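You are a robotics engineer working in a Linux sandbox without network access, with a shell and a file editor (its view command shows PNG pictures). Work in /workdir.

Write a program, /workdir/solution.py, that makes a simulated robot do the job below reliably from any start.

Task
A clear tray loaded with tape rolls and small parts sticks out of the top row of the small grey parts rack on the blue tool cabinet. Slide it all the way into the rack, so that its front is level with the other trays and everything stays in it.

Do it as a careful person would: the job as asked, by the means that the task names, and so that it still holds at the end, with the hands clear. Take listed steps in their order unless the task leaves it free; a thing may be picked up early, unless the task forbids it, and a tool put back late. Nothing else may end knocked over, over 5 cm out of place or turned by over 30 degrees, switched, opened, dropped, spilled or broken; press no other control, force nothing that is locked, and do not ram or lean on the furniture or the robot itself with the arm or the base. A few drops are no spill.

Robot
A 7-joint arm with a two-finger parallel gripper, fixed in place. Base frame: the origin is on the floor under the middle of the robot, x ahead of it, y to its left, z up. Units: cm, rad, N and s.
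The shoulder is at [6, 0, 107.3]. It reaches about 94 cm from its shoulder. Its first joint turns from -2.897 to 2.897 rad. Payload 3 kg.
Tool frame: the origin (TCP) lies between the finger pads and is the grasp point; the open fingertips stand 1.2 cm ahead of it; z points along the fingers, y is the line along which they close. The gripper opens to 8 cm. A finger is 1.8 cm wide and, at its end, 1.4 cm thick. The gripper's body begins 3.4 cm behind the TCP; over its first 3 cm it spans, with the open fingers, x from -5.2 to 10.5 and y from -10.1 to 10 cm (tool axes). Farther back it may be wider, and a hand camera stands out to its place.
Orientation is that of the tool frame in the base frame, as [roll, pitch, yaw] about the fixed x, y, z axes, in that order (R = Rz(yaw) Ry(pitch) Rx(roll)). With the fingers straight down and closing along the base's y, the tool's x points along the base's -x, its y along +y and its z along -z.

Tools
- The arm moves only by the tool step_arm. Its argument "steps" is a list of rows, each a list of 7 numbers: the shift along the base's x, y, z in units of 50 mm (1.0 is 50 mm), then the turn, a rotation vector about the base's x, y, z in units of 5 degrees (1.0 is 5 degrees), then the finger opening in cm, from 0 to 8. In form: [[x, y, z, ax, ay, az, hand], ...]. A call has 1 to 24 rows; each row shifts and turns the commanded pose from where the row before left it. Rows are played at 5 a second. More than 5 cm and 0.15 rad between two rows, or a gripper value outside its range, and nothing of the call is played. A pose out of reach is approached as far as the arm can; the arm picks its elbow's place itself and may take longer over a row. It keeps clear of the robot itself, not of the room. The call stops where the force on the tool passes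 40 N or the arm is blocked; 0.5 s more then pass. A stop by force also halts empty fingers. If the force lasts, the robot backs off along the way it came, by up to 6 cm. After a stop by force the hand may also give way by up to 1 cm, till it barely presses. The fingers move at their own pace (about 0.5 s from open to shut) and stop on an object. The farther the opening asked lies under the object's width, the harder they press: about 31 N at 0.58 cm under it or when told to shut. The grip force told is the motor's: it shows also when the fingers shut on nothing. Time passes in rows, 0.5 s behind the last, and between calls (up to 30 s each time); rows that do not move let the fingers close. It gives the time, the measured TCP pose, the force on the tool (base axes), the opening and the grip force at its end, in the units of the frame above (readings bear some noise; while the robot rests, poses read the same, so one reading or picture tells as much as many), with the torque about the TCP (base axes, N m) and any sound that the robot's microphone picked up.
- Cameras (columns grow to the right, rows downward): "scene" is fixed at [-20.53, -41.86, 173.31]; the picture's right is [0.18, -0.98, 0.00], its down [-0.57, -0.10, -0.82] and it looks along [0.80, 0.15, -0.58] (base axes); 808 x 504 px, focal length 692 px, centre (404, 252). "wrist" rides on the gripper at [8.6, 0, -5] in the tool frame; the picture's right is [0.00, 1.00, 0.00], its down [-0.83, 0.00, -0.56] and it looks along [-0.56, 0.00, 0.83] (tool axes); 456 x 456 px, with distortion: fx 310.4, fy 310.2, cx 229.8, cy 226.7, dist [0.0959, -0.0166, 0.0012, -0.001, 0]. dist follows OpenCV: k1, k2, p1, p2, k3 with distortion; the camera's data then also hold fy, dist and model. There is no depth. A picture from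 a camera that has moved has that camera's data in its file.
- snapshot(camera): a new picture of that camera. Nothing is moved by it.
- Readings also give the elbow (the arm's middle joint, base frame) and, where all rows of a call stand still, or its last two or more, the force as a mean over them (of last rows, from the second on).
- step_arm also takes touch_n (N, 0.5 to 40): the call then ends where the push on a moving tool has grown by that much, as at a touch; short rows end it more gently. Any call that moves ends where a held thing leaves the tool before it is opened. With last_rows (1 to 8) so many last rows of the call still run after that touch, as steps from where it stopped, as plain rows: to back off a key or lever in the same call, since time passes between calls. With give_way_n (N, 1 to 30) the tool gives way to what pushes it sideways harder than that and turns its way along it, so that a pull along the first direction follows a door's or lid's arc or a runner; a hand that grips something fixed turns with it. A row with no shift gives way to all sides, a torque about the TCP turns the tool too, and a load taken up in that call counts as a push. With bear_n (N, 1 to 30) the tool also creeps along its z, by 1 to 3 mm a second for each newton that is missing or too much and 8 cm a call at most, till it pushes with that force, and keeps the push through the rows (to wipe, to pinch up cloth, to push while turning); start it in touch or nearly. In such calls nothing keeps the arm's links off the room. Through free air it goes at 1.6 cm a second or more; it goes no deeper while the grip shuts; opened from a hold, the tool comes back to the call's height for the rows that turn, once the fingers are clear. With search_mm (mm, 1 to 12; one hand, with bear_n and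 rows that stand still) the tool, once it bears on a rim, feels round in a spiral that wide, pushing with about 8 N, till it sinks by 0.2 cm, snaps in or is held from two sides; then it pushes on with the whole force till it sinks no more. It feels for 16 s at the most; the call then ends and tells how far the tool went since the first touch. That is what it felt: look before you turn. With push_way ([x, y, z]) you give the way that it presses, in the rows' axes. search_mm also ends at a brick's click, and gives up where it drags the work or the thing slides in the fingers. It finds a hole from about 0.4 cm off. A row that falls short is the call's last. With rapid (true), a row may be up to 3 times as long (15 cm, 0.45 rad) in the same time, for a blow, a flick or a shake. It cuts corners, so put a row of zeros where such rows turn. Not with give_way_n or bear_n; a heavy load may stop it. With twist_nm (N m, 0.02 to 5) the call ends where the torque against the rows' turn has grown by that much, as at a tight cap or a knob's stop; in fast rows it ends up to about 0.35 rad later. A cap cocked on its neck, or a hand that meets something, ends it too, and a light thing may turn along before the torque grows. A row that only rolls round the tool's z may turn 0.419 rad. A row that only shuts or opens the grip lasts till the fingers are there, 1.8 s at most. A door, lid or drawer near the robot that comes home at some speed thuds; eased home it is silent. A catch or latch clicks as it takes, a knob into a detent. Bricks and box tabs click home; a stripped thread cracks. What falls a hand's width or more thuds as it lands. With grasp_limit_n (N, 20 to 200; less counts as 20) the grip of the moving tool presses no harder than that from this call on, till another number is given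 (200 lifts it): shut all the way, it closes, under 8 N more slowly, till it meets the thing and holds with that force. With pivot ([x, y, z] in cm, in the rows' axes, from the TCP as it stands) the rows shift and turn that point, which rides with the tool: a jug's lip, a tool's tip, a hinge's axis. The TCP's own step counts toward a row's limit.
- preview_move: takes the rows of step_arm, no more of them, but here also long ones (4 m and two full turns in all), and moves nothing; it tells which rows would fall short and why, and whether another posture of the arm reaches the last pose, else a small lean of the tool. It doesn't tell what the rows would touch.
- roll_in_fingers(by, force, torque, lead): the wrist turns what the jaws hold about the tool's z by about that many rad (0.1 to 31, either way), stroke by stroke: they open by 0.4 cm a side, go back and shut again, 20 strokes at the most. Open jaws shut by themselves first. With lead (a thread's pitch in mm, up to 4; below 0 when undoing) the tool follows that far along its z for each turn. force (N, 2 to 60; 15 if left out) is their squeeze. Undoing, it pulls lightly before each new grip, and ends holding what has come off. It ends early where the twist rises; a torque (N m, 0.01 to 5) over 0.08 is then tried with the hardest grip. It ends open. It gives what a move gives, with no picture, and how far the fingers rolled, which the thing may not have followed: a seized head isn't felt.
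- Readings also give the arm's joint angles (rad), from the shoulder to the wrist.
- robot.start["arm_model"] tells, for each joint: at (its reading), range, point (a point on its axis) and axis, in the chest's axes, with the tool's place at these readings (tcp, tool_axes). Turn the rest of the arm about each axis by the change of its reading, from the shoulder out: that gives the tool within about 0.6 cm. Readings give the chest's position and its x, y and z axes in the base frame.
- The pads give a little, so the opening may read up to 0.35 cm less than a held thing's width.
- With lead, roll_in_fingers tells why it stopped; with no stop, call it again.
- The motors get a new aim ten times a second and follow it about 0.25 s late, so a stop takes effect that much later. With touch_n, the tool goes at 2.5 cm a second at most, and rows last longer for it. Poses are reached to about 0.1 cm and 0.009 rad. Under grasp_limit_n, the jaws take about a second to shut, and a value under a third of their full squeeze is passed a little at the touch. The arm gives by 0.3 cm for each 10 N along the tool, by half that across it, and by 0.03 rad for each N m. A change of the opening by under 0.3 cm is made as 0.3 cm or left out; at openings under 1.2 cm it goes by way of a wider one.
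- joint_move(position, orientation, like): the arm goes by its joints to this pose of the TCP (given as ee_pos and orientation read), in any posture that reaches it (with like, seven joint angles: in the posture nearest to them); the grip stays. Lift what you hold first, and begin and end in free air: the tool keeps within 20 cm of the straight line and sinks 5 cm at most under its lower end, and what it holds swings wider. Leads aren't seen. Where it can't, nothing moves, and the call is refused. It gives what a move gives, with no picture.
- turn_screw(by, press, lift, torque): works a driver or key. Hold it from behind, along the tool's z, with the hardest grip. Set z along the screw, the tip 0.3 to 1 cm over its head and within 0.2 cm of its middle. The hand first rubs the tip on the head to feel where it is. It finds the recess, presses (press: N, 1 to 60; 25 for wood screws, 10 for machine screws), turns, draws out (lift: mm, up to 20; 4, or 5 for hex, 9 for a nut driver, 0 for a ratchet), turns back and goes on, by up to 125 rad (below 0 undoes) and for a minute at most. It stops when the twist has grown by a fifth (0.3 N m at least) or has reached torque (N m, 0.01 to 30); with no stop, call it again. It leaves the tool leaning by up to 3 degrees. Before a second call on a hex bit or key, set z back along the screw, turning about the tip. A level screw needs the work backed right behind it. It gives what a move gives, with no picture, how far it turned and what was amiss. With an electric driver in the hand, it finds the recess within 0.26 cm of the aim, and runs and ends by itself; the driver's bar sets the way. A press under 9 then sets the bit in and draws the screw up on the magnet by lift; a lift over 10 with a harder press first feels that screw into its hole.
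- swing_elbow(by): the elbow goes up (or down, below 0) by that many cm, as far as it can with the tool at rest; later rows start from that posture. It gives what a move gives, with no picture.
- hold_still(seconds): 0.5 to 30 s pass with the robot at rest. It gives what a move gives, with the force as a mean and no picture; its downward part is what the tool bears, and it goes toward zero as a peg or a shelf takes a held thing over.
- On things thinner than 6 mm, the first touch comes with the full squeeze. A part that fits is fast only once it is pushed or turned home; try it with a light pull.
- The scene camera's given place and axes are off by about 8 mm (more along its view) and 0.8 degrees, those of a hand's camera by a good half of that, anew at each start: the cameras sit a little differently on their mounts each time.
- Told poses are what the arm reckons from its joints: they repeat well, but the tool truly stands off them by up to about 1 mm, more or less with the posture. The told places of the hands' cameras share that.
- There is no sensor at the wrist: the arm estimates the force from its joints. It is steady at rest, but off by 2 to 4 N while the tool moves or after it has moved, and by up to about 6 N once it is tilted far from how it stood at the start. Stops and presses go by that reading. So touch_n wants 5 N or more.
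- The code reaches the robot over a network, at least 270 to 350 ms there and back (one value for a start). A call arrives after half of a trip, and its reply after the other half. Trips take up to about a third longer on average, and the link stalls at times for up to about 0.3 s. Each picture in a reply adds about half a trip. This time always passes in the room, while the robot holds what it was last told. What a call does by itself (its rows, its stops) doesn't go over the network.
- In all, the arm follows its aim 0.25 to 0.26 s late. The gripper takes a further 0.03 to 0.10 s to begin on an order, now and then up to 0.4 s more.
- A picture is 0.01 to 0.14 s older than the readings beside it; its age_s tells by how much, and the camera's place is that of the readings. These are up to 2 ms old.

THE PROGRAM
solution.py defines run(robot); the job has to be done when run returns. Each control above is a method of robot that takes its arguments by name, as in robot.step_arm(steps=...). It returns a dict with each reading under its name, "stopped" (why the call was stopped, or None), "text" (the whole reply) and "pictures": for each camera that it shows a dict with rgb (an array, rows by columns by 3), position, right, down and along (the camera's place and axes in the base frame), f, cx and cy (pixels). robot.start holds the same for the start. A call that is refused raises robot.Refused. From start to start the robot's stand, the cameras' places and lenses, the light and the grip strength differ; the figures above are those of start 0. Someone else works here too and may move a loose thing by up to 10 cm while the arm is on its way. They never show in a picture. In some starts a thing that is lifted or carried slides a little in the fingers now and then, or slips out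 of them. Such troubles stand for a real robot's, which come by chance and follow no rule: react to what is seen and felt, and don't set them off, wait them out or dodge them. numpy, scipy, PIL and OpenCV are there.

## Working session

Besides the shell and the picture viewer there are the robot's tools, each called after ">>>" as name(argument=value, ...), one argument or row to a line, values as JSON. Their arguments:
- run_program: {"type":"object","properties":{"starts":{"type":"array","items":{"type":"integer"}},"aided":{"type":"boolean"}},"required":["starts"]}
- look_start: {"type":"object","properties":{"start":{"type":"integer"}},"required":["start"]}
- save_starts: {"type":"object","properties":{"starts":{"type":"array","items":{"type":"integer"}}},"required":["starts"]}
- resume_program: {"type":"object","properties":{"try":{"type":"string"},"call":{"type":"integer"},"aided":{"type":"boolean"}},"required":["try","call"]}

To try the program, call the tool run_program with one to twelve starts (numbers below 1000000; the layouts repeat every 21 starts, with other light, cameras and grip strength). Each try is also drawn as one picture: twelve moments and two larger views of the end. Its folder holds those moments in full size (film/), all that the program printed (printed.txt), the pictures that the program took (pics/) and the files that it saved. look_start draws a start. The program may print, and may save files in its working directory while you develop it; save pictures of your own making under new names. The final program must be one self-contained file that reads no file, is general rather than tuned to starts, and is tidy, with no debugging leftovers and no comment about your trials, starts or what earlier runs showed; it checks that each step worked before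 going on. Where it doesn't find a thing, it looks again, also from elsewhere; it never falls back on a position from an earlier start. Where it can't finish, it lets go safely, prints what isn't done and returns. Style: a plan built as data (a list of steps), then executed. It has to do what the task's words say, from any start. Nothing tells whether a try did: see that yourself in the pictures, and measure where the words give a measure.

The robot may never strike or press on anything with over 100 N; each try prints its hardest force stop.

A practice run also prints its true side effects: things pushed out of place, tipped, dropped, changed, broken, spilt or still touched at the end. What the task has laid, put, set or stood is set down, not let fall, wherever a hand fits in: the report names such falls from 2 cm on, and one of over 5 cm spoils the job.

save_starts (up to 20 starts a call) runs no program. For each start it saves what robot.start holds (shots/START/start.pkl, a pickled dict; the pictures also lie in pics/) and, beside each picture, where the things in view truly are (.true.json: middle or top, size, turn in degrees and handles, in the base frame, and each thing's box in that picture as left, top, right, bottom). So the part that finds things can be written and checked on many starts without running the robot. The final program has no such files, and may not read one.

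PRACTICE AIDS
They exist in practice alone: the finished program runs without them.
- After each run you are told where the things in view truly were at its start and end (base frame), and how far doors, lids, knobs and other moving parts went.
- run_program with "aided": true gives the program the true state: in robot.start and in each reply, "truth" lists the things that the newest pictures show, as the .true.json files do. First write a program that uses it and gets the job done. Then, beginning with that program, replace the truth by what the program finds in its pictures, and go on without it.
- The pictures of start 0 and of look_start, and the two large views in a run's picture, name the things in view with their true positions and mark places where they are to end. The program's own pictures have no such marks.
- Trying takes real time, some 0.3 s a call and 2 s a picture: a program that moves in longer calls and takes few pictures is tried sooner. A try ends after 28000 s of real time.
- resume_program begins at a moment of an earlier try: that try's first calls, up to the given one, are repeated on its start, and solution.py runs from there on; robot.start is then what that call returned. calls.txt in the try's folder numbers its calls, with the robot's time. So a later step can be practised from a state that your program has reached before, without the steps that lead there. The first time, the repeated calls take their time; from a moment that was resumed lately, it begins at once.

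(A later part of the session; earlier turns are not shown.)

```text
truly, at the start (base frame, cm): top right parts cabinet drawer middle [11.9, 53.5, 119.2], slid to 12.0 (shut 0.0, open 12.5); string nut middle [-13.9, 63.2, 116.8], turned 10.0 degrees; top left parts cabinet drawer middle [-13.9, 65.5, 119.2], slid to 0.0 (shut 0.0, open 12.5); string nut middle [-10.5, 63.4, 116.8], turned -2.0 degrees; middle left parts cabinet drawer middle [-13.9, 65.5, 109.5], slid to 0.0 (shut 0.0, open 12.5); top middle parts cabinet drawer middle [-1.0, 65.5, 119.2], slid to 0.0 (shut 0.0, open 12.5); string pack middle [-12.2, 38.5, 98.0], turned 9.0 degrees; string pack middle [-12.6, 38.5, 97.2], turned 2.0 degrees; string pack middle [-13.0, 38.5, 96.4], turned -5.0 degrees; strap button middle [8.5, 54.3, 117.2], turned -5.0 degrees; insulating tape middle [10.1, 49.7, 117.5], turned 0.0 degrees; control knob middle [8.4, 57.7, 117.2], turned 0.0 degrees; middle middle parts cabinet drawer middle [-1.0, 65.5, 109.5], slid to 0.0 (shut 0.0, open 12.5); bottom left parts cabinet drawer middle [-13.9, 65.5, 99.8], slid to 0.0 (shut 0.0, open 12.5); strap button middle [11.9, 53.2, 117.2], turned 11.0 degrees; control knob middle [11.9, 57.7, 117.2], turned 0.0 degrees
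truly, at the end (base frame, cm): top right parts cabinet drawer middle [11.9, 53.5, 119.2], slid to 12.0 (shut 0.0, open 12.5); string nut middle [-13.9, 63.2, 116.8], turned 10.0 degrees; top left parts cabinet drawer middle [-13.9, 65.5, 119.2], slid to 0.0 (shut 0.0, open 12.5); string nut middle [-10.5, 63.4, 116.8], turned -2.0 degrees; top middle parts cabinet drawer middle [-1.0, 65.5, 119.2], slid to 0.0 (shut 0.0, open 12.5); middle left parts cabinet drawer middle [-13.9, 65.5, 109.5], slid to 0.0 (shut 0.0, open 12.5); strap button middle [8.5, 54.3, 117.2], turned -5.0 degrees; insulating tape middle [10.1, 49.7, 117.5], turned 0.0 degrees; control knob middle [8.4, 57.7, 117.2], turned 0.0 degrees; middle middle parts cabinet drawer middle [-1.0, 65.5, 109.5], slid to 0.0 (shut 0.0, open 12.5); strap button middle [11.9, 53.2, 117.2], turned 11.0 degrees; string pack middle [-12.2, 38.5, 98.0], turned 9.0 degrees; control knob middle [11.9, 57.7, 117.2], turned 0.0 degrees; string pack middle [-12.6, 38.5, 97.2], turned 2.0 degrees; bottom left parts cabinet drawer middle [-13.9, 65.5, 99.8], slid to 0.0 (shut 0.0, open 12.5); string pack middle [-13.0, 38.5, 96.4], turned -5.0 degrees
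truly, parts that move: top right parts cabinet drawer slides from 0 (shut) to 125 (open) mm: 120 at the start, 120 to 120 on the way, 120 at the end; top left parts cabinet drawer slides from 0 (shut) to 125 (open) mm: 0 at the start, 0 to 0 on the way, 0 at the end; middle left parts cabinet drawer slides from 0 (shut) to 125 (open) mm: 0 at the start, 0 to 0 on the way, 0 at the end; top middle parts cabinet drawer slides from 0 (shut) to 125 (open) mm: 0 at the start, 0 to 0 on the way, 0 at the end; middle middle parts cabinet drawer slides from 0 (shut) to 125 (open) mm: 0 at the start, 0 to 0 on the way, 0 at the end; bottom left parts cabinet drawer slides from 0 (shut) to 125 (open) mm: 0 at the start, 0 to 0 on the way, 0 at the end
Failed to find the tray: no tray was seen.
Not done: find the tray; measure the tray; line up the fingertips; push the tray home; draw the hand back; check that the tray is level; check that it is still loaded.

start 21016: the program ran to its end; ended at 41 s after 18 calls; force stops 0; side effects: none; picture: runs/010_start21016/film.png
truly, at the start (base frame, cm): top right parts cabinet drawer middle [32.9, -49.8, 119.2], slid to 12.0 (shut 0.0, open 12.5); insulating tape middle [27.6, -49.0, 117.6], turned -135.0 degrees; strap button middle [30.5, -52.2, 117.2], turned -134.0 degrees; insulating tape middle [31.5, -45.8, 117.5], turned -135.0 degrees; strap button middle [32.7, -49.6, 117.2], turned -124.0 degrees; control knob middle [33.4, -55.2, 117.2], turned -135.0 degrees; strap button middle [35.9, -48.0, 117.2], turned -140.0 degrees; kitchen scale tare button middle [3.5, -56.5, 97.9], slid to -0.0 (shut 0.0, open 0.2); control knob middle [35.9, -52.7, 117.2], turned -135.0 degrees; control knob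 middle [38.3, -50.3, 117.2], turned -135.0 degrees; kitchen scale middle [13.4, -58.7, 96.9], turned -135.0 degrees
truly, at the end (base frame, cm): top right parts cabinet drawer middle [41.4, -58.3, 119.2], slid to -0.0 (shut 0.0, open 12.5); insulating tape middle [36.0, -57.4, 117.6], turned -135.0 degrees; insulating tape middle [40.0, -54.2, 117.5], turned -135.0 degrees; top middle parts cabinet drawer middle [50.6, -49.1, 119.2], slid to 0.0 (shut 0.0, open 12.5); control knob middle [44.3, -61.2, 117.2], turned -135.0 degrees; control knob middle [46.8, -58.7, 117.2], turned -135.0 degrees; control knob middle [41.9, -63.7, 117.2], turned -135.0 degrees; middle right parts cabinet drawer middle [41.4, -58.3, 109.5], slid to 0.0 (shut 0.0, open 12.5); bridge saddle middle [37.7, -59.4, 107.1], turned -135.0 degrees; middle middle parts cabinet drawer middle [50.6, -49.1, 109.5], slid to 0.0 (shut 0.0, open 12.5); string nut middle [55.8, -40.9, 116.8], turned -137.0 degrees; bridge saddle middle [42.2, -59.1, 107.1], turned -146.0 degrees; polishing cloth middle [27.6, -40.6, 96.1], its own corners [[27.2, -26.3, 96.2], [13.6, -40.5, 96.1], [27.9, -54.3, 96.1], [41.5, -40.0, 96.2]], 100% lying open; string nut middle [58.1, -38.4, 116.8], turned -125.0 degrees; top left parts cabinet drawer middle [59.7, -40.0, 119.2], slid to 0.0 (shut 0.0, open 12.5); bottom right parts cabinet drawer middle [41.4, -58.3, 99.8], slid to 0.0 (shut 0.0, open 12.5)
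truly, parts that move: top right parts cabinet drawer slides from 0 (shut) to 125 (open) mm: 120 at the start, -0 to 120 on the way, -0 at the end; kitchen scale tare button slides from 0 (shut) to 2 (open) mm: -0 at the start, -0 to -0 on the way, -0 at the end; top middle parts cabinet drawer slides from 0 (shut) to 125 (open) mm: 0 at the start, 0 to 0 on the way, 0 at the end; middle right parts cabinet drawer slides from 0 (shut) to 125 (open) mm: 0 at the start, 0 to 0 on the way, 0 at the end; middle middle parts cabinet drawer slides from 0 (shut) to 125 (open) mm: 0 at the start, 0 to 0 on the way, 0 at the end; top left parts cabinet drawer slides from 0 (shut) to 125 (open) mm: 0 at the start, 0 to 0 on the way, 0 at the end; bottom right parts cabinet drawer slides from 0 (shut) to 125 (open) mm: 0 at the start, 0 to 0 on the way, 0 at the end
Done: find the tray.
Done: measure the tray.
Done: line up the fingertips.
Done: push the tray home.
Done: draw the hand back.
Done: check that the tray is level.
Done: check that it is still loaded.
The tray is in, 0.04 cm from the plane of the other fronts.

start 21017: the program ran to its end; ended at 43 s after 18 calls; force stops 0; side effects: none; picture: runs/010_start21017/film.png
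truly, at the start (base frame, cm): top right parts cabinet drawer middle [32.9, -49.8, 119.2], slid to 12.0 (shut 0.0, open 12.5); insulating tape middle [27.6, -49.0, 117.6], turned -135.0 degrees; insulating tape middle [31.5, -45.8, 117.5], turned -135.0 degrees; strap button middle [32.7, -49.6, 117.2], turned -124.0 degrees; strap button middle [30.5, -52.2, 117.2], turned -134.0 degrees; strap button middle [35.9, -48.0, 117.2], turned -140.0 degrees; control knob middle [33.4, -55.2, 117.2], turned -135.0 degrees; control knob middle [35.9, -52.7, 117.2], turned -135.0 degrees; control knob middle [38.3, -50.3, 117.2], turned -135.0 degrees; top middle parts cabinet drawer middle [50.6, -49.1, 119.2], slid to 0.0 (shut 0.0, open 12.5); middle right parts cabinet drawer middle [41.4, -58.3, 109.5], slid to 0.0 (shut 0.0, open 12.5); bridge saddle middle [37.7, -59.4, 107.1], turned -135.0 degrees; polishing cloth middle [27.6, -40.6, 96.1], its own corners [[27.2, -26.3, 96.2], [13.6, -40.5, 96.1], [27.9, -54.3, 96.1], [41.5, -40.0, 96.2]], 100% lying open; bridge saddle middle [42.2, -59.1, 107.1], turned -146.0 degrees; middle middle parts cabinet drawer middle [50.6, -49.1, 109.5], slid to 0.0 (shut 0.0, open 12.5); string nut middle [58.1, -38.4, 116.8], turned -125.0 degrees
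truly, at the end (base frame, cm): top right parts cabinet drawer middle [41.4, -58.3, 119.2], slid to -0.0 (shut 0.0, open 12.5); insulating tape middle [36.0, -57.4, 117.6], turned -135.0 degrees; insulating tape middle [40.0, -54.2, 117.5], turned -135.0 degrees; top middle parts cabinet drawer middle [50.6, -49.1, 119.2], slid to 0.0 (shut 0.0, open 12.5); control knob middle [44.3, -61.2, 117.2], turned -135.0 degrees; control knob middle [46.8, -58.7, 117.2], turned -135.0 degrees; control knob middle [41.9, -63.7, 117.2], turned -135.0 degrees; middle right parts cabinet drawer middle [41.4, -58.3, 109.5], slid to 0.0 (shut 0.0, open 12.5); bridge saddle middle [37.7, -59.4, 107.1], turned -135.0 degrees; bridge saddle middle [42.2, -59.1, 107.1], turned -146.0 degrees; middle middle parts cabinet drawer middle [50.6, -49.1, 109.5], slid to 0.0 (shut 0.0, open 12.5); polishing cloth middle [27.6, -40.6, 96.1], its own corners [[27.2, -26.3, 96.2], [13.6, -40.5, 96.1], [27.9, -54.3, 96.1], [41.5, -40.0, 96.2]], 100% lying open; top left parts cabinet drawer middle [59.7, -40.0, 119.2], slid to 0.0 (shut 0.0, open 12.5); bottom right parts cabinet drawer middle [41.4, -58.3, 99.8], slid to 0.0 (shut 0.0, open 12.5); fret wire middle [41.7, -53.8, 97.3], turned -122.0 degrees; fret wire middle [37.1, -58.8, 97.3], turned -143.0 degrees
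truly, parts that move: top right parts cabinet drawer slides from 0 (shut) to 125 (open) mm: 120 at the start, -0 to 120 on the way, -0 at the end; top middle parts cabinet drawer slides from 0 (shut) to 125 (open) mm: 0 at the start, 0 to 0 on the way, 0 at the end; middle right parts cabinet drawer slides from 0 (shut) to 125 (open) mm: 0 at the start, 0 to 0 on the way, 0 at the end; middle middle parts cabinet drawer slides from 0 (shut) to 125 (open) mm: 0 at the start, 0 to 0 on the way, 0 at the end; top left parts cabinet drawer slides from 0 (shut) to 125 (open) mm: 0 at the start, 0 to 0 on the way, 0 at the end; middle left parts cabinet drawer slides from 0 (shut) to 125 (open) mm: 0 at the start, 0 to 0 on the way, 0 at the end; bottom right parts cabinet drawer slides from 0 (shut) to 125 (open) mm: 0 at the start, 0 to 0 on the way, 0 at the end
Done: find the tray.
Done: measure the tray.
Done: line up the fingertips.
Done: push the tray home.
Done: draw the hand back.
Done: check that the tray is level.
Done: check that it is still loaded.
The tray is in, 0.02 cm from the plane of the other fronts.

start 21018: the program ran to its end; ended at 43 s after 18 calls; force stops 0; side effects: none; picture: runs/010_start21018/film.png
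truly, at the start (base frame, cm): top right parts cabinet drawer middle [32.9, -49.8, 119.2], slid to 12.0 (shut 0.0, open 12.5); insulating tape middle [27.6, -49.0, 117.6], turned -135.0 degrees; insulating tape middle [31.5, -45.8, 117.5], turned -135.0 degrees; strap button middle [30.5, -52.2, 117.2], turned -134.0 degrees; strap button middle [32.7, -49.6, 117.2], turned -124.0 degrees; strap button middle [35.9, -48.0, 117.2], turned -140.0 degrees; control knob middle [33.4, -55.2, 117.2], turned -135.0 degrees; control knob middle [35.9, -52.7, 117.2], turned -135.0 degrees; control knob middle [38.3, -50.3, 117.2], turned -135.0 degrees; top middle parts cabinet drawer middle [50.6, -49.1, 119.2], slid to 0.0 (shut 0.0, open 12.5); middle right parts cabinet drawer middle [41.4, -58.3, 109.5], slid to 0.0 (shut 0.0, open 12.5); middle middle parts cabinet drawer middle [50.6, -49.1, 109.5], slid to 0.0 (shut 0.0, open 12.5); polishing cloth middle [27.6, -40.6, 96.1], its own corners [[27.2, -26.3, 96.2], [13.6, -40.5, 96.1], [27.9, -54.3, 96.1], [41.5, -40.0, 96.2]], 100% lying open; string nut middle [58.1, -38.4, 116.8], turned -125.0 degrees; top left parts cabinet drawer middle [59.7, -40.0, 119.2], slid to 0.0 (shut 0.0, open 12.5); kitchen scale middle [13.4, -58.7, 96.9], turned -135.0 degrees
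truly, at the end (base frame, cm): top right parts cabinet drawer middle [41.4, -58.3, 119.2], slid to -0.0 (shut 0.0, open 12.5); insulating tape middle [36.1, -57.4, 117.6], turned -135.0 degrees; insulating tape middle [40.0, -54.2, 117.5], turned -135.0 degrees; top middle parts cabinet drawer middle [50.6, -49.1, 119.2], slid to 0.0 (shut 0.0, open 12.5); control knob middle [44.4, -61.2, 117.2], turned -135.0 degrees; control knob middle [46.8, -58.7, 117.2], turned -135.0 degrees; control knob middle [41.9, -63.7, 117.2], turned -135.0 degrees; middle right parts cabinet drawer middle [41.4, -58.3, 109.5], slid to 0.0 (shut 0.0, open 12.5); bridge saddle middle [37.8, -59.4, 107.1], turned -135.0 degrees; middle middle parts cabinet drawer middle [50.6, -49.1, 109.5], slid to 0.0 (shut 0.0, open 12.5); bridge saddle middle [42.2, -59.0, 107.1], turned -146.0 degrees; polishing cloth middle [27.6, -40.6, 96.1], its own corners [[27.2, -26.3, 96.2], [13.6, -40.5, 96.1], [27.9, -54.3, 96.1], [41.5, -40.0, 96.2]], 100% lying open; top left parts cabinet drawer middle [59.7, -40.0, 119.2], slid to 0.0 (shut 0.0, open 12.5); bottom right parts cabinet drawer middle [41.4, -58.3, 99.8], slid to 0.0 (shut 0.0, open 12.5); fret wire middle [41.7, -53.8, 97.3], turned -122.0 degrees; fret wire middle [37.1, -58.8, 97.3], turned -143.0 degrees
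truly, parts that move: top right parts cabinet drawer slides from 0 (shut) to 125 (open) mm: 120 at the start, -0 to 120 on the way, -0 at the end; top middle parts cabinet drawer slides from 0 (shut) to 125 (open) mm: 0 at the start, 0 to 0 on the way, 0 at the end; middle right parts cabinet drawer slides from 0 (shut) to 125 (open) mm: 0 at the start, 0 to 0 on the way, 0 at the end; middle middle parts cabinet drawer slides from 0 (shut) to 125 (open) mm: 0 at the start, 0 to 0 on the way, 0 at the end; top left parts cabinet drawer slides from 0 (shut) to 125 (open) mm: 0 at the start, 0 to 0 on the way, 0 at the end; middle left parts cabinet drawer slides from 0 (shut) to 125 (open) mm: 0 at the start, 0 to 0 on the way, 0 at the end; bottom right parts cabinet drawer slides from 0 (shut) to 125 (open) mm: 0 at the start, 0 to 0 on the way, 0 at the end
Done: find the tray.
Done: measure the tray.
Done: line up the fingertips.
Done: push the tray home.
Done: draw the hand back.
Done: check that the tray is level.
Done: check that it is still loaded.
The tray is in, 0.01 cm from the plane of the other fronts.

start 21019: the program ran to its end; ended at 42 s after 18 calls; force stops 0; side effects: none; picture: runs/010_start21019/film.png
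truly, at the start (base frame, cm): top right parts cabinet drawer middle [32.9, -49.8, 119.2], slid to 12.0 (shut 0.0, open 12.5); insulating tape middle [27.6, -49.0, 117.6], turned -135.0 degrees; insulating tape middle [31.5, -45.8, 117.5], turned -135.0 degrees; strap button middle [32.7, -49.6, 117.2], turned -124.0 degrees; strap button middle [30.5, -52.2, 117.2], turned -134.0 degrees; strap button middle [35.9, -48.0, 117.2], turned -140.0 degrees; control knob middle [33.4, -55.2, 117.2], turned -135.0 degrees; control knob middle [35.9, -52.7, 117.2], turned -135.0 degrees; control knob middle [38.3, -50.3, 117.2], turned -135.0 degrees
truly, at the end (base frame, cm): top right parts cabinet drawer middle [41.4, -58.3, 119.2], slid to -0.0 (shut 0.0, open 12.5); insulating tape middle [36.0, -57.4, 117.6], turned -135.0 degrees; insulating tape middle [40.0, -54.2, 117.5], turned -135.0 degrees; top middle parts cabinet drawer middle [50.6, -49.1, 119.2], slid to 0.0 (shut 0.0, open 12.5); control knob middle [44.3, -61.2, 117.2], turned -135.0 degrees; control knob middle [46.8, -58.7, 117.2], turned -135.0 degrees; control knob middle [41.9, -63.7, 117.2], turned -135.0 degrees; middle right parts cabinet drawer middle [41.4, -58.3, 109.5], slid to 0.0 (shut 0.0, open 12.5); bridge saddle middle [37.7, -59.4, 107.1], turned -135.0 degrees; bridge saddle middle [42.2, -59.1, 107.1], turned -146.0 degrees; middle middle parts cabinet drawer middle [50.6, -49.1, 109.5], slid to 0.0 (shut 0.0, open 12.5); polishing cloth middle [27.6, -40.6, 96.1], its own corners [[27.2, -26.3, 96.2], [13.6, -40.5, 96.1], [27.9, -54.3, 96.1], [41.5, -40.0, 96.2]], 100% lying open; top left parts cabinet drawer middle [59.7, -40.0, 119.2], slid to 0.0 (shut 0.0, open 12.5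); bottom right parts cabinet drawer middle [41.4, -58.3, 99.8], slid to 0.0 (shut 0.0, open 12.5); fret wire middle [41.7, -53.8, 97.3], turned -122.0 degrees; fret wire middle [37.1, -58.8, 97.3], turned -143.0 degrees
truly, parts that move: top right parts cabinet drawer slides from 0 (shut) to 125 (open) mm: 120 at the start, -0 to 120 on the way, -0 at the end; top middle parts cabinet drawer slides from 0 (shut) to 125 (open) mm: 0 at the start, 0 to 0 on the way, 0 at the end; middle right parts cabinet drawer slides from 0 (shut) to 125 (open) mm: 0 at the start, 0 to 0 on the way, 0 at the end; middle middle parts cabinet drawer slides from 0 (shut) to 125 (open) mm: 0 at the start, 0 to 0 on the way, 0 at the end; top left parts cabinet drawer slides from 0 (shut) to 125 (open) mm: 0 at the start, 0 to 0 on the way, 0 at the end; bottom right parts cabinet drawer slides from 0 (shut) to 125 (open) mm: 0 at the start, 0 to 0 on the way, 0 at the end
Done: find the tray.
Done: measure the tray.
Done: line up the fingertips.
Done: push the tray home.
Done: draw the hand back.
Done: check that the tray is level.
Done: check that it is still loaded.
The tray is in, 0.01 cm from the plane of the other fronts.

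start 21020: the program ran to its end; ended at 43 s after 18 calls; force stops 0; side effects: none; picture: runs/010_start21020/film.png
truly, at the start (base frame, cm): top right parts cabinet drawer middle [49.8, 47.1, 119.2], slid to 12.0 (shut 0.0, open 12.5); insulating tape middle [45.8, 45.7, 117.5], turned -45.0 degrees; insulating tape middle [49.0, 41.7, 117.6], turned -45.0 degrees; strap button middle [49.6, 46.9, 117.2], turned -34.0 degrees; strap button middle [48.0, 50.0, 117.2], turned -50.0 degrees; strap button middle [52.2, 44.6, 117.2], turned -44.0 degrees; control knob middle [50.3, 52.5, 117.2], turned -45.0 degrees
truly, at the end (base frame, cm): top right parts cabinet drawer middle [58.3, 55.6, 119.2], slid to -0.0 (shut 0.0, open 12.5); insulating tape middle [57.3, 50.0, 117.6], turned -45.0 degrees; insulating tape middle [54.1, 54.0, 117.5], turned -45.0 degrees; top middle parts cabinet drawer middle [49.1, 64.7, 119.2], slid to 0.0 (shut 0.0, open 12.5); control knob middle [61.1, 58.3, 117.2], turned -45.0 degrees; control knob middle [58.6, 60.8, 117.2], turned -45.0 degrees; control knob middle [63.5, 55.9, 117.2], turned -45.0 degrees; middle right parts cabinet drawer middle [58.3, 55.6, 109.5], slid to 0.0 (shut 0.0, open 12.5); bridge saddle middle [59.4, 51.9, 107.1], turned -45.0 degrees; middle middle parts cabinet drawer middle [49.1, 64.7, 109.5], slid to 0.0 (shut 0.0, open 12.5); bridge saddle middle [59.1, 56.3, 107.1], turned -56.0 degrees; polishing cloth middle [40.6, 41.8, 96.1], its own corners [[26.3, 41.3, 96.2], [40.5, 27.7, 96.1], [54.3, 42.0, 96.1], [40.0, 55.6, 96.2]], 100% lying open; top left parts cabinet drawer middle [40.0, 73.8, 119.2], slid to 0.0 (shut 0.0, open 12.5); bottom right parts cabinet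 drawer middle [58.3, 55.6, 99.8], slid to 0.0 (shut 0.0, open 12.5); fret wire middle [53.8, 55.9, 97.3], turned -32.0 degrees; fret wire middle [58.8, 51.3, 97.3], turned -53.0 degrees
truly, parts that move: top right parts cabinet drawer slides from 0 (shut) to 125 (open) mm: 120 at the start, -0 to 120 on the way, -0 at the end; top middle parts cabinet drawer slides from 0 (shut) to 125 (open) mm: 0 at the start, 0 to 0 on the way, 0 at the end; middle right parts cabinet drawer slides from 0 (shut) to 125 (open) mm: 0 at the start, 0 to 0 on the way, 0 at the end; middle middle parts cabinet drawer slides from 0 (shut) to 125 (open) mm: 0 at the start, 0 to 0 on the way, 0 at the end; kitchen scale tare button slides from 0 (shut) to 2 (open) mm: -0 at the start, -0 to -0 on the way, -0 at the end; top left parts cabinet drawer slides from 0 (shut) to 125 (open) mm: 0 at the start, 0 to 0 on the way, 0 at the end; bottom right parts cabinet drawer slides from 0 (shut) to 125 (open) mm: 0 at the start, 0 to 0 on the way, 0 at the end
Done: find the tray.
Done: measure the tray.
Done: line up the fingertips.
Done: push the tray home.
Done: draw the hand back.
Done: check that the tray is level.
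Done: check that it is still loaded.
The tray is in, 0.05 cm from the plane of the other fronts.

start 42000: the program ran to its end; ended at 44 s after 18 calls; force stops 0; side effects: none; picture: runs/010_start42000/film.png
truly, at the start (base frame, cm): top right parts cabinet drawer middle [36.5, -46.3, 119.2], slid to 12.0 (shut 0.0, open 12.5); insulating tape middle [31.1, -45.4, 117.6], turned -135.0 degrees; kitchen scale tare button middle [7.0, -53.0, 97.9], slid to -0.0 (shut 0.0, open 0.2)
truly, at the end (base frame, cm): top right parts cabinet drawer middle [45.0, -54.8, 119.2], slid to -0.0 (shut 0.0, open 12.5); insulating tape middle [39.4, -53.8, 117.6], turned -135.0 degrees; insulating tape middle [43.4, -50.6, 117.5], turned -135.0 degrees; top middle parts cabinet drawer middle [54.1, -45.6, 119.2], slid to 0.0 (shut 0.0, open 12.5); control knob middle [47.7, -57.6, 117.2], turned -135.0 degrees; control knob middle [50.2, -55.1, 117.2], turned -135.0 degrees; control knob middle [45.3, -60.0, 117.2], turned -135.0 degrees; middle right parts cabinet drawer middle [45.0, -54.8, 109.5], slid to 0.0 (shut 0.0, open 12.5); bridge saddle middle [41.3, -55.9, 107.1], turned -135.0 degrees; bridge saddle middle [45.7, -55.5, 107.1], turned -146.0 degrees; middle middle parts cabinet drawer middle [54.1, -45.6, 109.5], slid to 0.0 (shut 0.0, open 12.5); polishing cloth middle [31.2, -37.1, 96.1], its own corners [[30.7, -22.7, 96.2], [17.1, -37.0, 96.1], [31.4, -50.8, 96.1], [45.0, -36.5, 96.2]], 100% lying open; top left parts cabinet drawer middle [63.2, -36.5, 119.2], slid to 0.0 (shut 0.0, open 12.5); bottom right parts cabinet drawer middle [45.0, -54.8, 99.8], slid to 0.0 (shut 0.0, open 12.5); fret wire middle [45.3, -50.3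, 97.3], turned -122.0 degrees; fret wire middle [40.6, -55.3, 97.3], turned -143.0 degrees
truly, parts that move: top right parts cabinet drawer slides from 0 (shut) to 125 (open) mm: 120 at the start, -0 to 120 on the way, -0 at the end; kitchen scale tare button slides from 0 (shut) to 2 (open) mm: -0 at the start, -0 to -0 on the way, -0 at the end; top middle parts cabinet drawer slides from 0 (shut) to 125 (open) mm: 0 at the start, 0 to 0 on the way, 0 at the end; middle right parts cabinet drawer slides from 0 (shut) to 125 (open) mm: 0 at the start, 0 to 0 on the way, 0 at the end; top left parts cabinet drawer slides from 0 (shut) to 125 (open) mm: 0 at the start, 0 to 0 on the way, 0 at the end; middle middle parts cabinet drawer slides from 0 (shut) to 125 (open) mm: 0 at the start, 0 to 0 on the way, 0 at the end; middle left parts cabinet drawer slides from 0 (shut) to 125 (open) mm: 0 at the start, 0 to 0 on the way, 0 at the end; bottom right parts cabinet drawer slides from 0 (shut) to 125 (open) mm: 0 at the start, 0 to 0 on the way, 0 at the end
Done: find the tray.
Done: measure the tray.
Done: line up the fingertips.
Done: push the tray home.
Done: draw the hand back.
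Done: check that the tray is level.
Done: check that it is still loaded.
The tray is in, 0.01 cm from the plane of the other fronts.

start 42001: the program ran to its end; ended at 46 s after 18 calls; force stops 0; side effects: none; picture: runs/010_start42001/film.png
truly, at the start (base frame, cm): top right parts cabinet drawer middle [11.9, 53.5, 119.2], slid to 12.0 (shut 0.0, open 12.5); insulating tape middle [15.1, 49.1, 117.6], turned 0.0 degrees; strap button middle [15.3, 53.5, 117.2], turned 1.0 degrees; insulating tape middle [10.1, 49.7, 117.5], turned 0.0 degrees; strap button middle [11.9, 53.2, 117.2], turned 11.0 degrees
truly, at the end (base frame, cm): top right parts cabinet drawer middle [11.9, 65.5, 119.2], slid to -0.0 (shut 0.0, open 12.5); insulating tape middle [15.1, 60.9, 117.6], turned 0.0 degrees; insulating tape middle [10.1, 61.5, 117.5], turned 0.0 degrees; top middle parts cabinet drawer middle [-1.0, 65.5, 119.2], slid to 0.0 (shut 0.0, open 12.5); control knob middle [11.9, 69.4, 117.2], turned 0.0 degrees; control knob middle [8.4, 69.4, 117.2], turned 0.0 degrees; control knob middle [15.4, 69.4, 117.2], turned 0.0 degrees; middle right parts cabinet drawer middle [11.9, 65.5, 109.5], slid to 0.0 (shut 0.0, open 12.5); bridge saddle middle [15.3, 63.7, 107.1], turned 0.0 degrees; bridge saddle middle [11.9, 66.6, 107.1], turned -11.0 degrees; middle middle parts cabinet drawer middle [-1.0, 65.5, 109.5], slid to 0.0 (shut 0.0, open 12.5); bridge saddle middle [8.5, 68.0, 107.1], turned -2.0 degrees; polishing cloth middle [9.2, 43.3, 96.1], its own corners [[-0.6, 32.8, 96.2], [19.1, 33.2, 96.1], [18.7, 53.1, 96.1], [-1.0, 52.6, 96.2]], 100% lying open; top left parts cabinet drawer middle [-13.9, 65.5, 119.2], slid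 to 0.0 (shut 0.0, open 12.5); bottom right parts cabinet drawer middle [11.9, 65.5, 99.8], slid to 0.0 (shut 0.0, open 12.5); fret wire middle [8.5, 62.6, 97.3], turned 13.0 degrees
truly, parts that move: top right parts cabinet drawer slides from 0 (shut) to 125 (open) mm: 120 at the start, -0 to 120 on the way, -0 at the end; top middle parts cabinet drawer slides from 0 (shut) to 125 (open) mm: 0 at the start, 0 to 0 on the way, 0 at the end; middle right parts cabinet drawer slides from 0 (shut) to 125 (open) mm: 0 at the start, 0 to 0 on the way, 0 at the end; middle middle parts cabinet drawer slides from 0 (shut) to 125 (open) mm: 0 at the start, 0 to 0 on the way, 0 at the end; top left parts cabinet drawer slides from 0 (shut) to 125 (open) mm: 0 at the start, 0 to 0 on the way, 0 at the end; bottom right parts cabinet drawer slides from 0 (shut) to 125 (open) mm: 0 at the start, 0 to 0 on the way, 0 at the end
Done: find the tray.
Done: measure the tray.
Done: line up the fingertips.
Done: push the tray home.
Done: draw the hand back.
Done: check that the tray is level.
Done: check that it is still loaded.
The tray is in, 0.00 cm from the plane of the other fronts.

start 42002: the program ran to its end; ended at 42 s after 18 calls; force stops 0; side effects: none; picture: runs/010_start42002/film.png
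truly, at the start (base frame, cm): top right parts cabinet drawer middle [49.8, 47.1, 119.2], slid to 12.0 (shut 0.0, open 12.5); insulating tape middle [45.8, 45.7, 117.5], turned -45.0 degrees; insulating tape middle [49.0, 41.7, 117.6], turned -45.0 degrees; strap button middle [48.0, 50.0, 117.2], turned -50.0 degrees; strap button middle [49.6, 46.9, 117.2], turned -34.0 degrees; strap button middle [52.2, 44.6, 117.2], turned -44.0 degrees; control knob middle [50.3, 52.5, 117.2], turned -45.0 degrees; control knob middle [52.7, 50.0, 117.2], turned -45.0 degrees
truly, at the end (base frame, cm): top right parts cabinet drawer middle [58.3, 55.6, 119.2], slid to -0.0 (shut 0.0, open 12.5); insulating tape middle [57.4, 50.2, 117.6], turned -45.0 degrees; insulating tape middle [54.2, 54.2, 117.5], turned -45.0 degrees; top middle parts cabinet drawer middle [49.1, 64.7, 119.2], slid to 0.0 (shut 0.0, open 12.5); control knob middle [61.2, 58.5, 117.2], turned -45.0 degrees; control knob middle [58.7, 61.0, 117.2], turned -45.0 degrees; control knob middle [63.7, 56.0, 117.2], turned -45.0 degrees; middle right parts cabinet drawer middle [58.3, 55.6, 109.5], slid to 0.0 (shut 0.0, open 12.5); bridge saddle middle [59.4, 51.9, 107.1], turned -45.0 degrees; middle middle parts cabinet drawer middle [49.1, 64.7, 109.5], slid to 0.0 (shut 0.0, open 12.5); bridge saddle middle [59.1, 56.3, 107.1], turned -56.0 degrees; polishing cloth middle [40.6, 41.8, 96.1], its own corners [[26.3, 41.3, 96.2], [40.5, 27.7, 96.1], [54.3, 42.0, 96.1], [40.0, 55.6, 96.2]], 100% lying open; top left parts cabinet drawer middle [40.0, 73.8, 119.2], slid to 0.0 (shut 0.0, open 12.5); bottom right parts cabinet drawer middle [58.3, 55.6, 99.8], slid to 0.0 (shut 0.0, open 12.5); fret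 wire middle [53.8, 55.9, 97.3], turned -32.0 degrees; fret wire middle [58.8, 51.3, 97.3], turned -53.0 degrees
truly, parts that move: top right parts cabinet drawer slides from 0 (shut) to 125 (open) mm: 120 at the start, -0 to 120 on the way, -0 at the end; top middle parts cabinet drawer slides from 0 (shut) to 125 (open) mm: 0 at the start, 0 to 0 on the way, 0 at the end; middle right parts cabinet drawer slides from 0 (shut) to 125 (open) mm: 0 at the start, 0 to 0 on the way, 0 at the end; middle middle parts cabinet drawer slides from 0 (shut) to 125 (open) mm: 0 at the start, 0 to 0 on the way, 0 at the end; kitchen scale tare button slides from 0 (shut) to 2 (open) mm: -0 at the start, -0 to -0 on the way, -0 at the end; top left parts cabinet drawer slides from 0 (shut) to 125 (open) mm: 0 at the start, 0 to 0 on the way, 0 at the end; bottom right parts cabinet drawer slides from 0 (shut) to 125 (open) mm: 0 at the start, 0 to 0 on the way, 0 at the end
Done: find the tray.
Done: measure the tray.
Done: line up the fingertips.
Done: push the tray home.
Done: draw the hand back.
Done: check that the tray is level.
Done: check that it is still loaded.
The tray is in, 0.02 cm from the plane of the other fronts.
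```

```bash
cd /workdir && for s in 21013 21015; do tr '\n' ' ' < runs/010_start$s/calls.txt; echo; ls runs/010_start$s/pics; cat runs/010_start$s/pics/000_wrist.json; echo; cat runs/010_start$s/pics/000_scene.json; echo; done
```

```text
1 2.1 s step_arm 2 3.2 s step_arm 3 4.4 s step_arm 4 5.6 s step_arm 5 6.7 s step_arm 6 7.7 s step_arm 7 8.8 s step_arm 8 9.9 s step_arm 9 11.1 s step_arm 10 12.5 s step_arm 11 13.9 s step_arm 12 15.1 s step_arm 13 16.1 s step_arm 14 17.2 s step_arm 15 18.3 s step_arm 16 19.7 s step_arm 17 21.2 s step_arm 18 22.7 s step_arm 19 23.8 s step_arm 20 24.8 s step_arm 21 25.9 s step_arm 22 27.0 s step_arm 23 28.2 s step_arm 24 29.2 s step_arm 25 30.4 s step_arm 26 31.6 s step_arm 27 32.7 s step_arm 28 33.8 s step_arm 29 34.9 s step_arm 30 36.0 s step_arm 31 37.3 s step_arm 32 38.5 s step_arm 33 39.8 s step_arm 34 40.9 s step_arm 35 41.9 s step_arm 36 43.0 s step_arm 
000_scene.json
000_scene.png
000_wrist.json
000_wrist.png
{"position": [-27.26, 44.76, 137.12], "right": [-0.0037, 1.0, -0.0013], "down": [0.8279, 0.0038, 0.5609], "along": [0.5609, 0.001, -0.8279], "f": 310.4, "cx": 229.8, "cy": 226.7, "fy": 310.2, "dist": [0.0959, -0.0166, 0.0012, -0.001, 0], "model": "radial", "age_s": 0.026}
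{"position": [51.03, 25.36, 176.63], "right": [0.3067, 0.9518, 0.0], "down": [0.6317, -0.2035, -0.7481], "along": [-0.712, 0.2294, -0.6636], "f": 692.4, "cx": 404.0, "cy": 252.0, "age_s": 0.034}
1 2.2 s step_arm 2 3.2 s step_arm 3 4.4 s step_arm 4 5.5 s step_arm 5 6.6 s step_arm 6 7.7 s step_arm 7 8.8 s step_arm 8 10.0 s step_arm 9 11.1 s step_arm 10 12.2 s step_arm 11 13.3 s step_arm 12 14.5 s step_arm 13 15.6 s step_arm 14 16.7 s step_arm 15 17.8 s step_arm 16 19.4 s step_arm 17 20.8 s step_arm 18 22.3 s step_arm 19 23.7 s step_arm 20 24.7 s step_arm 21 25.9 s step_arm 22 26.9 s step_arm 23 28.1 s step_arm 24 29.2 s step_arm 25 30.3 s step_arm 26 31.4 s step_arm 27 32.5 s step_arm 28 33.6 s step_arm 29 34.8 s step_arm 30 36.0 s step_arm 31 37.1 s step_arm 32 38.3 s step_arm 33 39.4 s step_arm 34 40.4 s step_arm 35 41.6 s step_arm 36 42.6 s step_arm 
000_scene.json
000_scene.png
000_wrist.json
000_wrist.png
{"position": [-34.21, 44.5, 137.12], "right": [-0.0023, 1.0, -0.0001], "down": [0.8265, 0.002, 0.563], "along": [0.563, 0.0013, -0.8265], "f": 310.4, "cx": 229.8, "cy": 226.7, "fy": 310.2, "dist": [0.0959, -0.0166, 0.0012, -0.001, 0], "model": "radial", "age_s": 0.051}
{"position": [56.53, 30.95, 168.73], "right": [0.2881, 0.9576, 0.0], "down": [0.5428, -0.1633, -0.8238], "along": [-0.7889, 0.2373, -0.5669], "f": 692.4, "cx": 404.0, "cy": 252.0, "age_s": 0.1}
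```

View /workdir/runs/010_start21013/film.png

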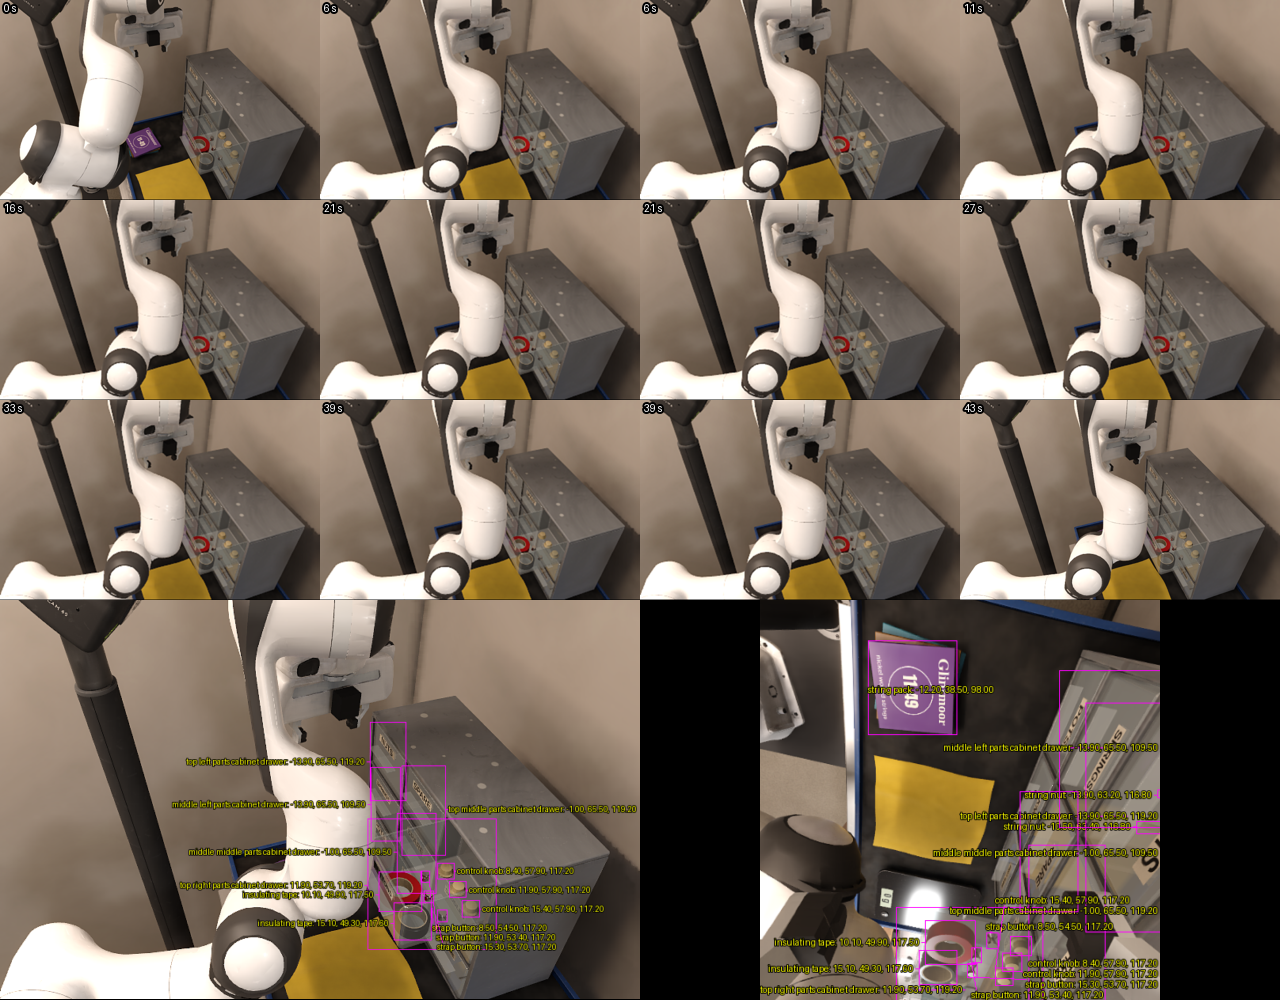

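>>> save_starts(
  starts=[21013,21015],
)

```text
shots/21013: start.pkl, pics/000_scene.true.json, pics/000_wrist.true.json
shots/21015: start.pkl, pics/000_scene.true.json, pics/000_wrist.true.json
```

>>> save_starts(
  starts=[3004,3007,3010,3013,3016,3018,3025,3028,3031,3034,3037,3039,3046,3049,3052,3055,3058,3060,3067,3070],
)

```text
shots/3004: start.pkl, pics/000_scene.true.json, pics/000_wrist.true.json
shots/3007: start.pkl, pics/000_scene.true.json, pics/000_wrist.true.json
shots/3010: start.pkl, pics/000_scene.true.json, pics/000_wrist.true.json
shots/3013: start.pkl, pics/000_scene.true.json, pics/000_wrist.true.json
shots/3016: start.pkl, pics/000_scene.true.json, pics/000_wrist.true.json
shots/3018: start.pkl, pics/000_scene.true.json, pics/000_wrist.true.json
shots/3025: start.pkl, pics/000_scene.true.json, pics/000_wrist.true.json
shots/3028: start.pkl, pics/000_scene.true.json, pics/000_wrist.true.json
shots/3031: start.pkl, pics/000_scene.true.json, pics/000_wrist.true.json
shots/3034: start.pkl, pics/000_scene.true.json, pics/000_wrist.true.json
shots/3037: start.pkl, pics/000_scene.true.json, pics/000_wrist.true.json
shots/3039: start.pkl, pics/000_scene.true.json, pics/000_wrist.true.json
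shots/3046: start.pkl, pics/000_scene.true.json, pics/000_wrist.true.json
shots/3049: start.pkl, pics/000_scene.true.json, pics/000_wrist.true.json
shots/3052: start.pkl, pics/000_scene.true.json, pics/000_wrist.true.json
shots/3055: start.pkl, pics/000_scene.true.json, pics/000_wrist.true.json
shots/3058: start.pkl, pics/000_scene.true.json, pics/000_wrist.true.json
shots/3060: start.pkl, pics/000_scene.true.json, pics/000_wrist.true.json
shots/3067: start.pkl, pics/000_scene.true.json, pics/000_wrist.true.json
shots/3070: start.pkl, pics/000_scene.true.json, pics/000_wrist.true.json
```

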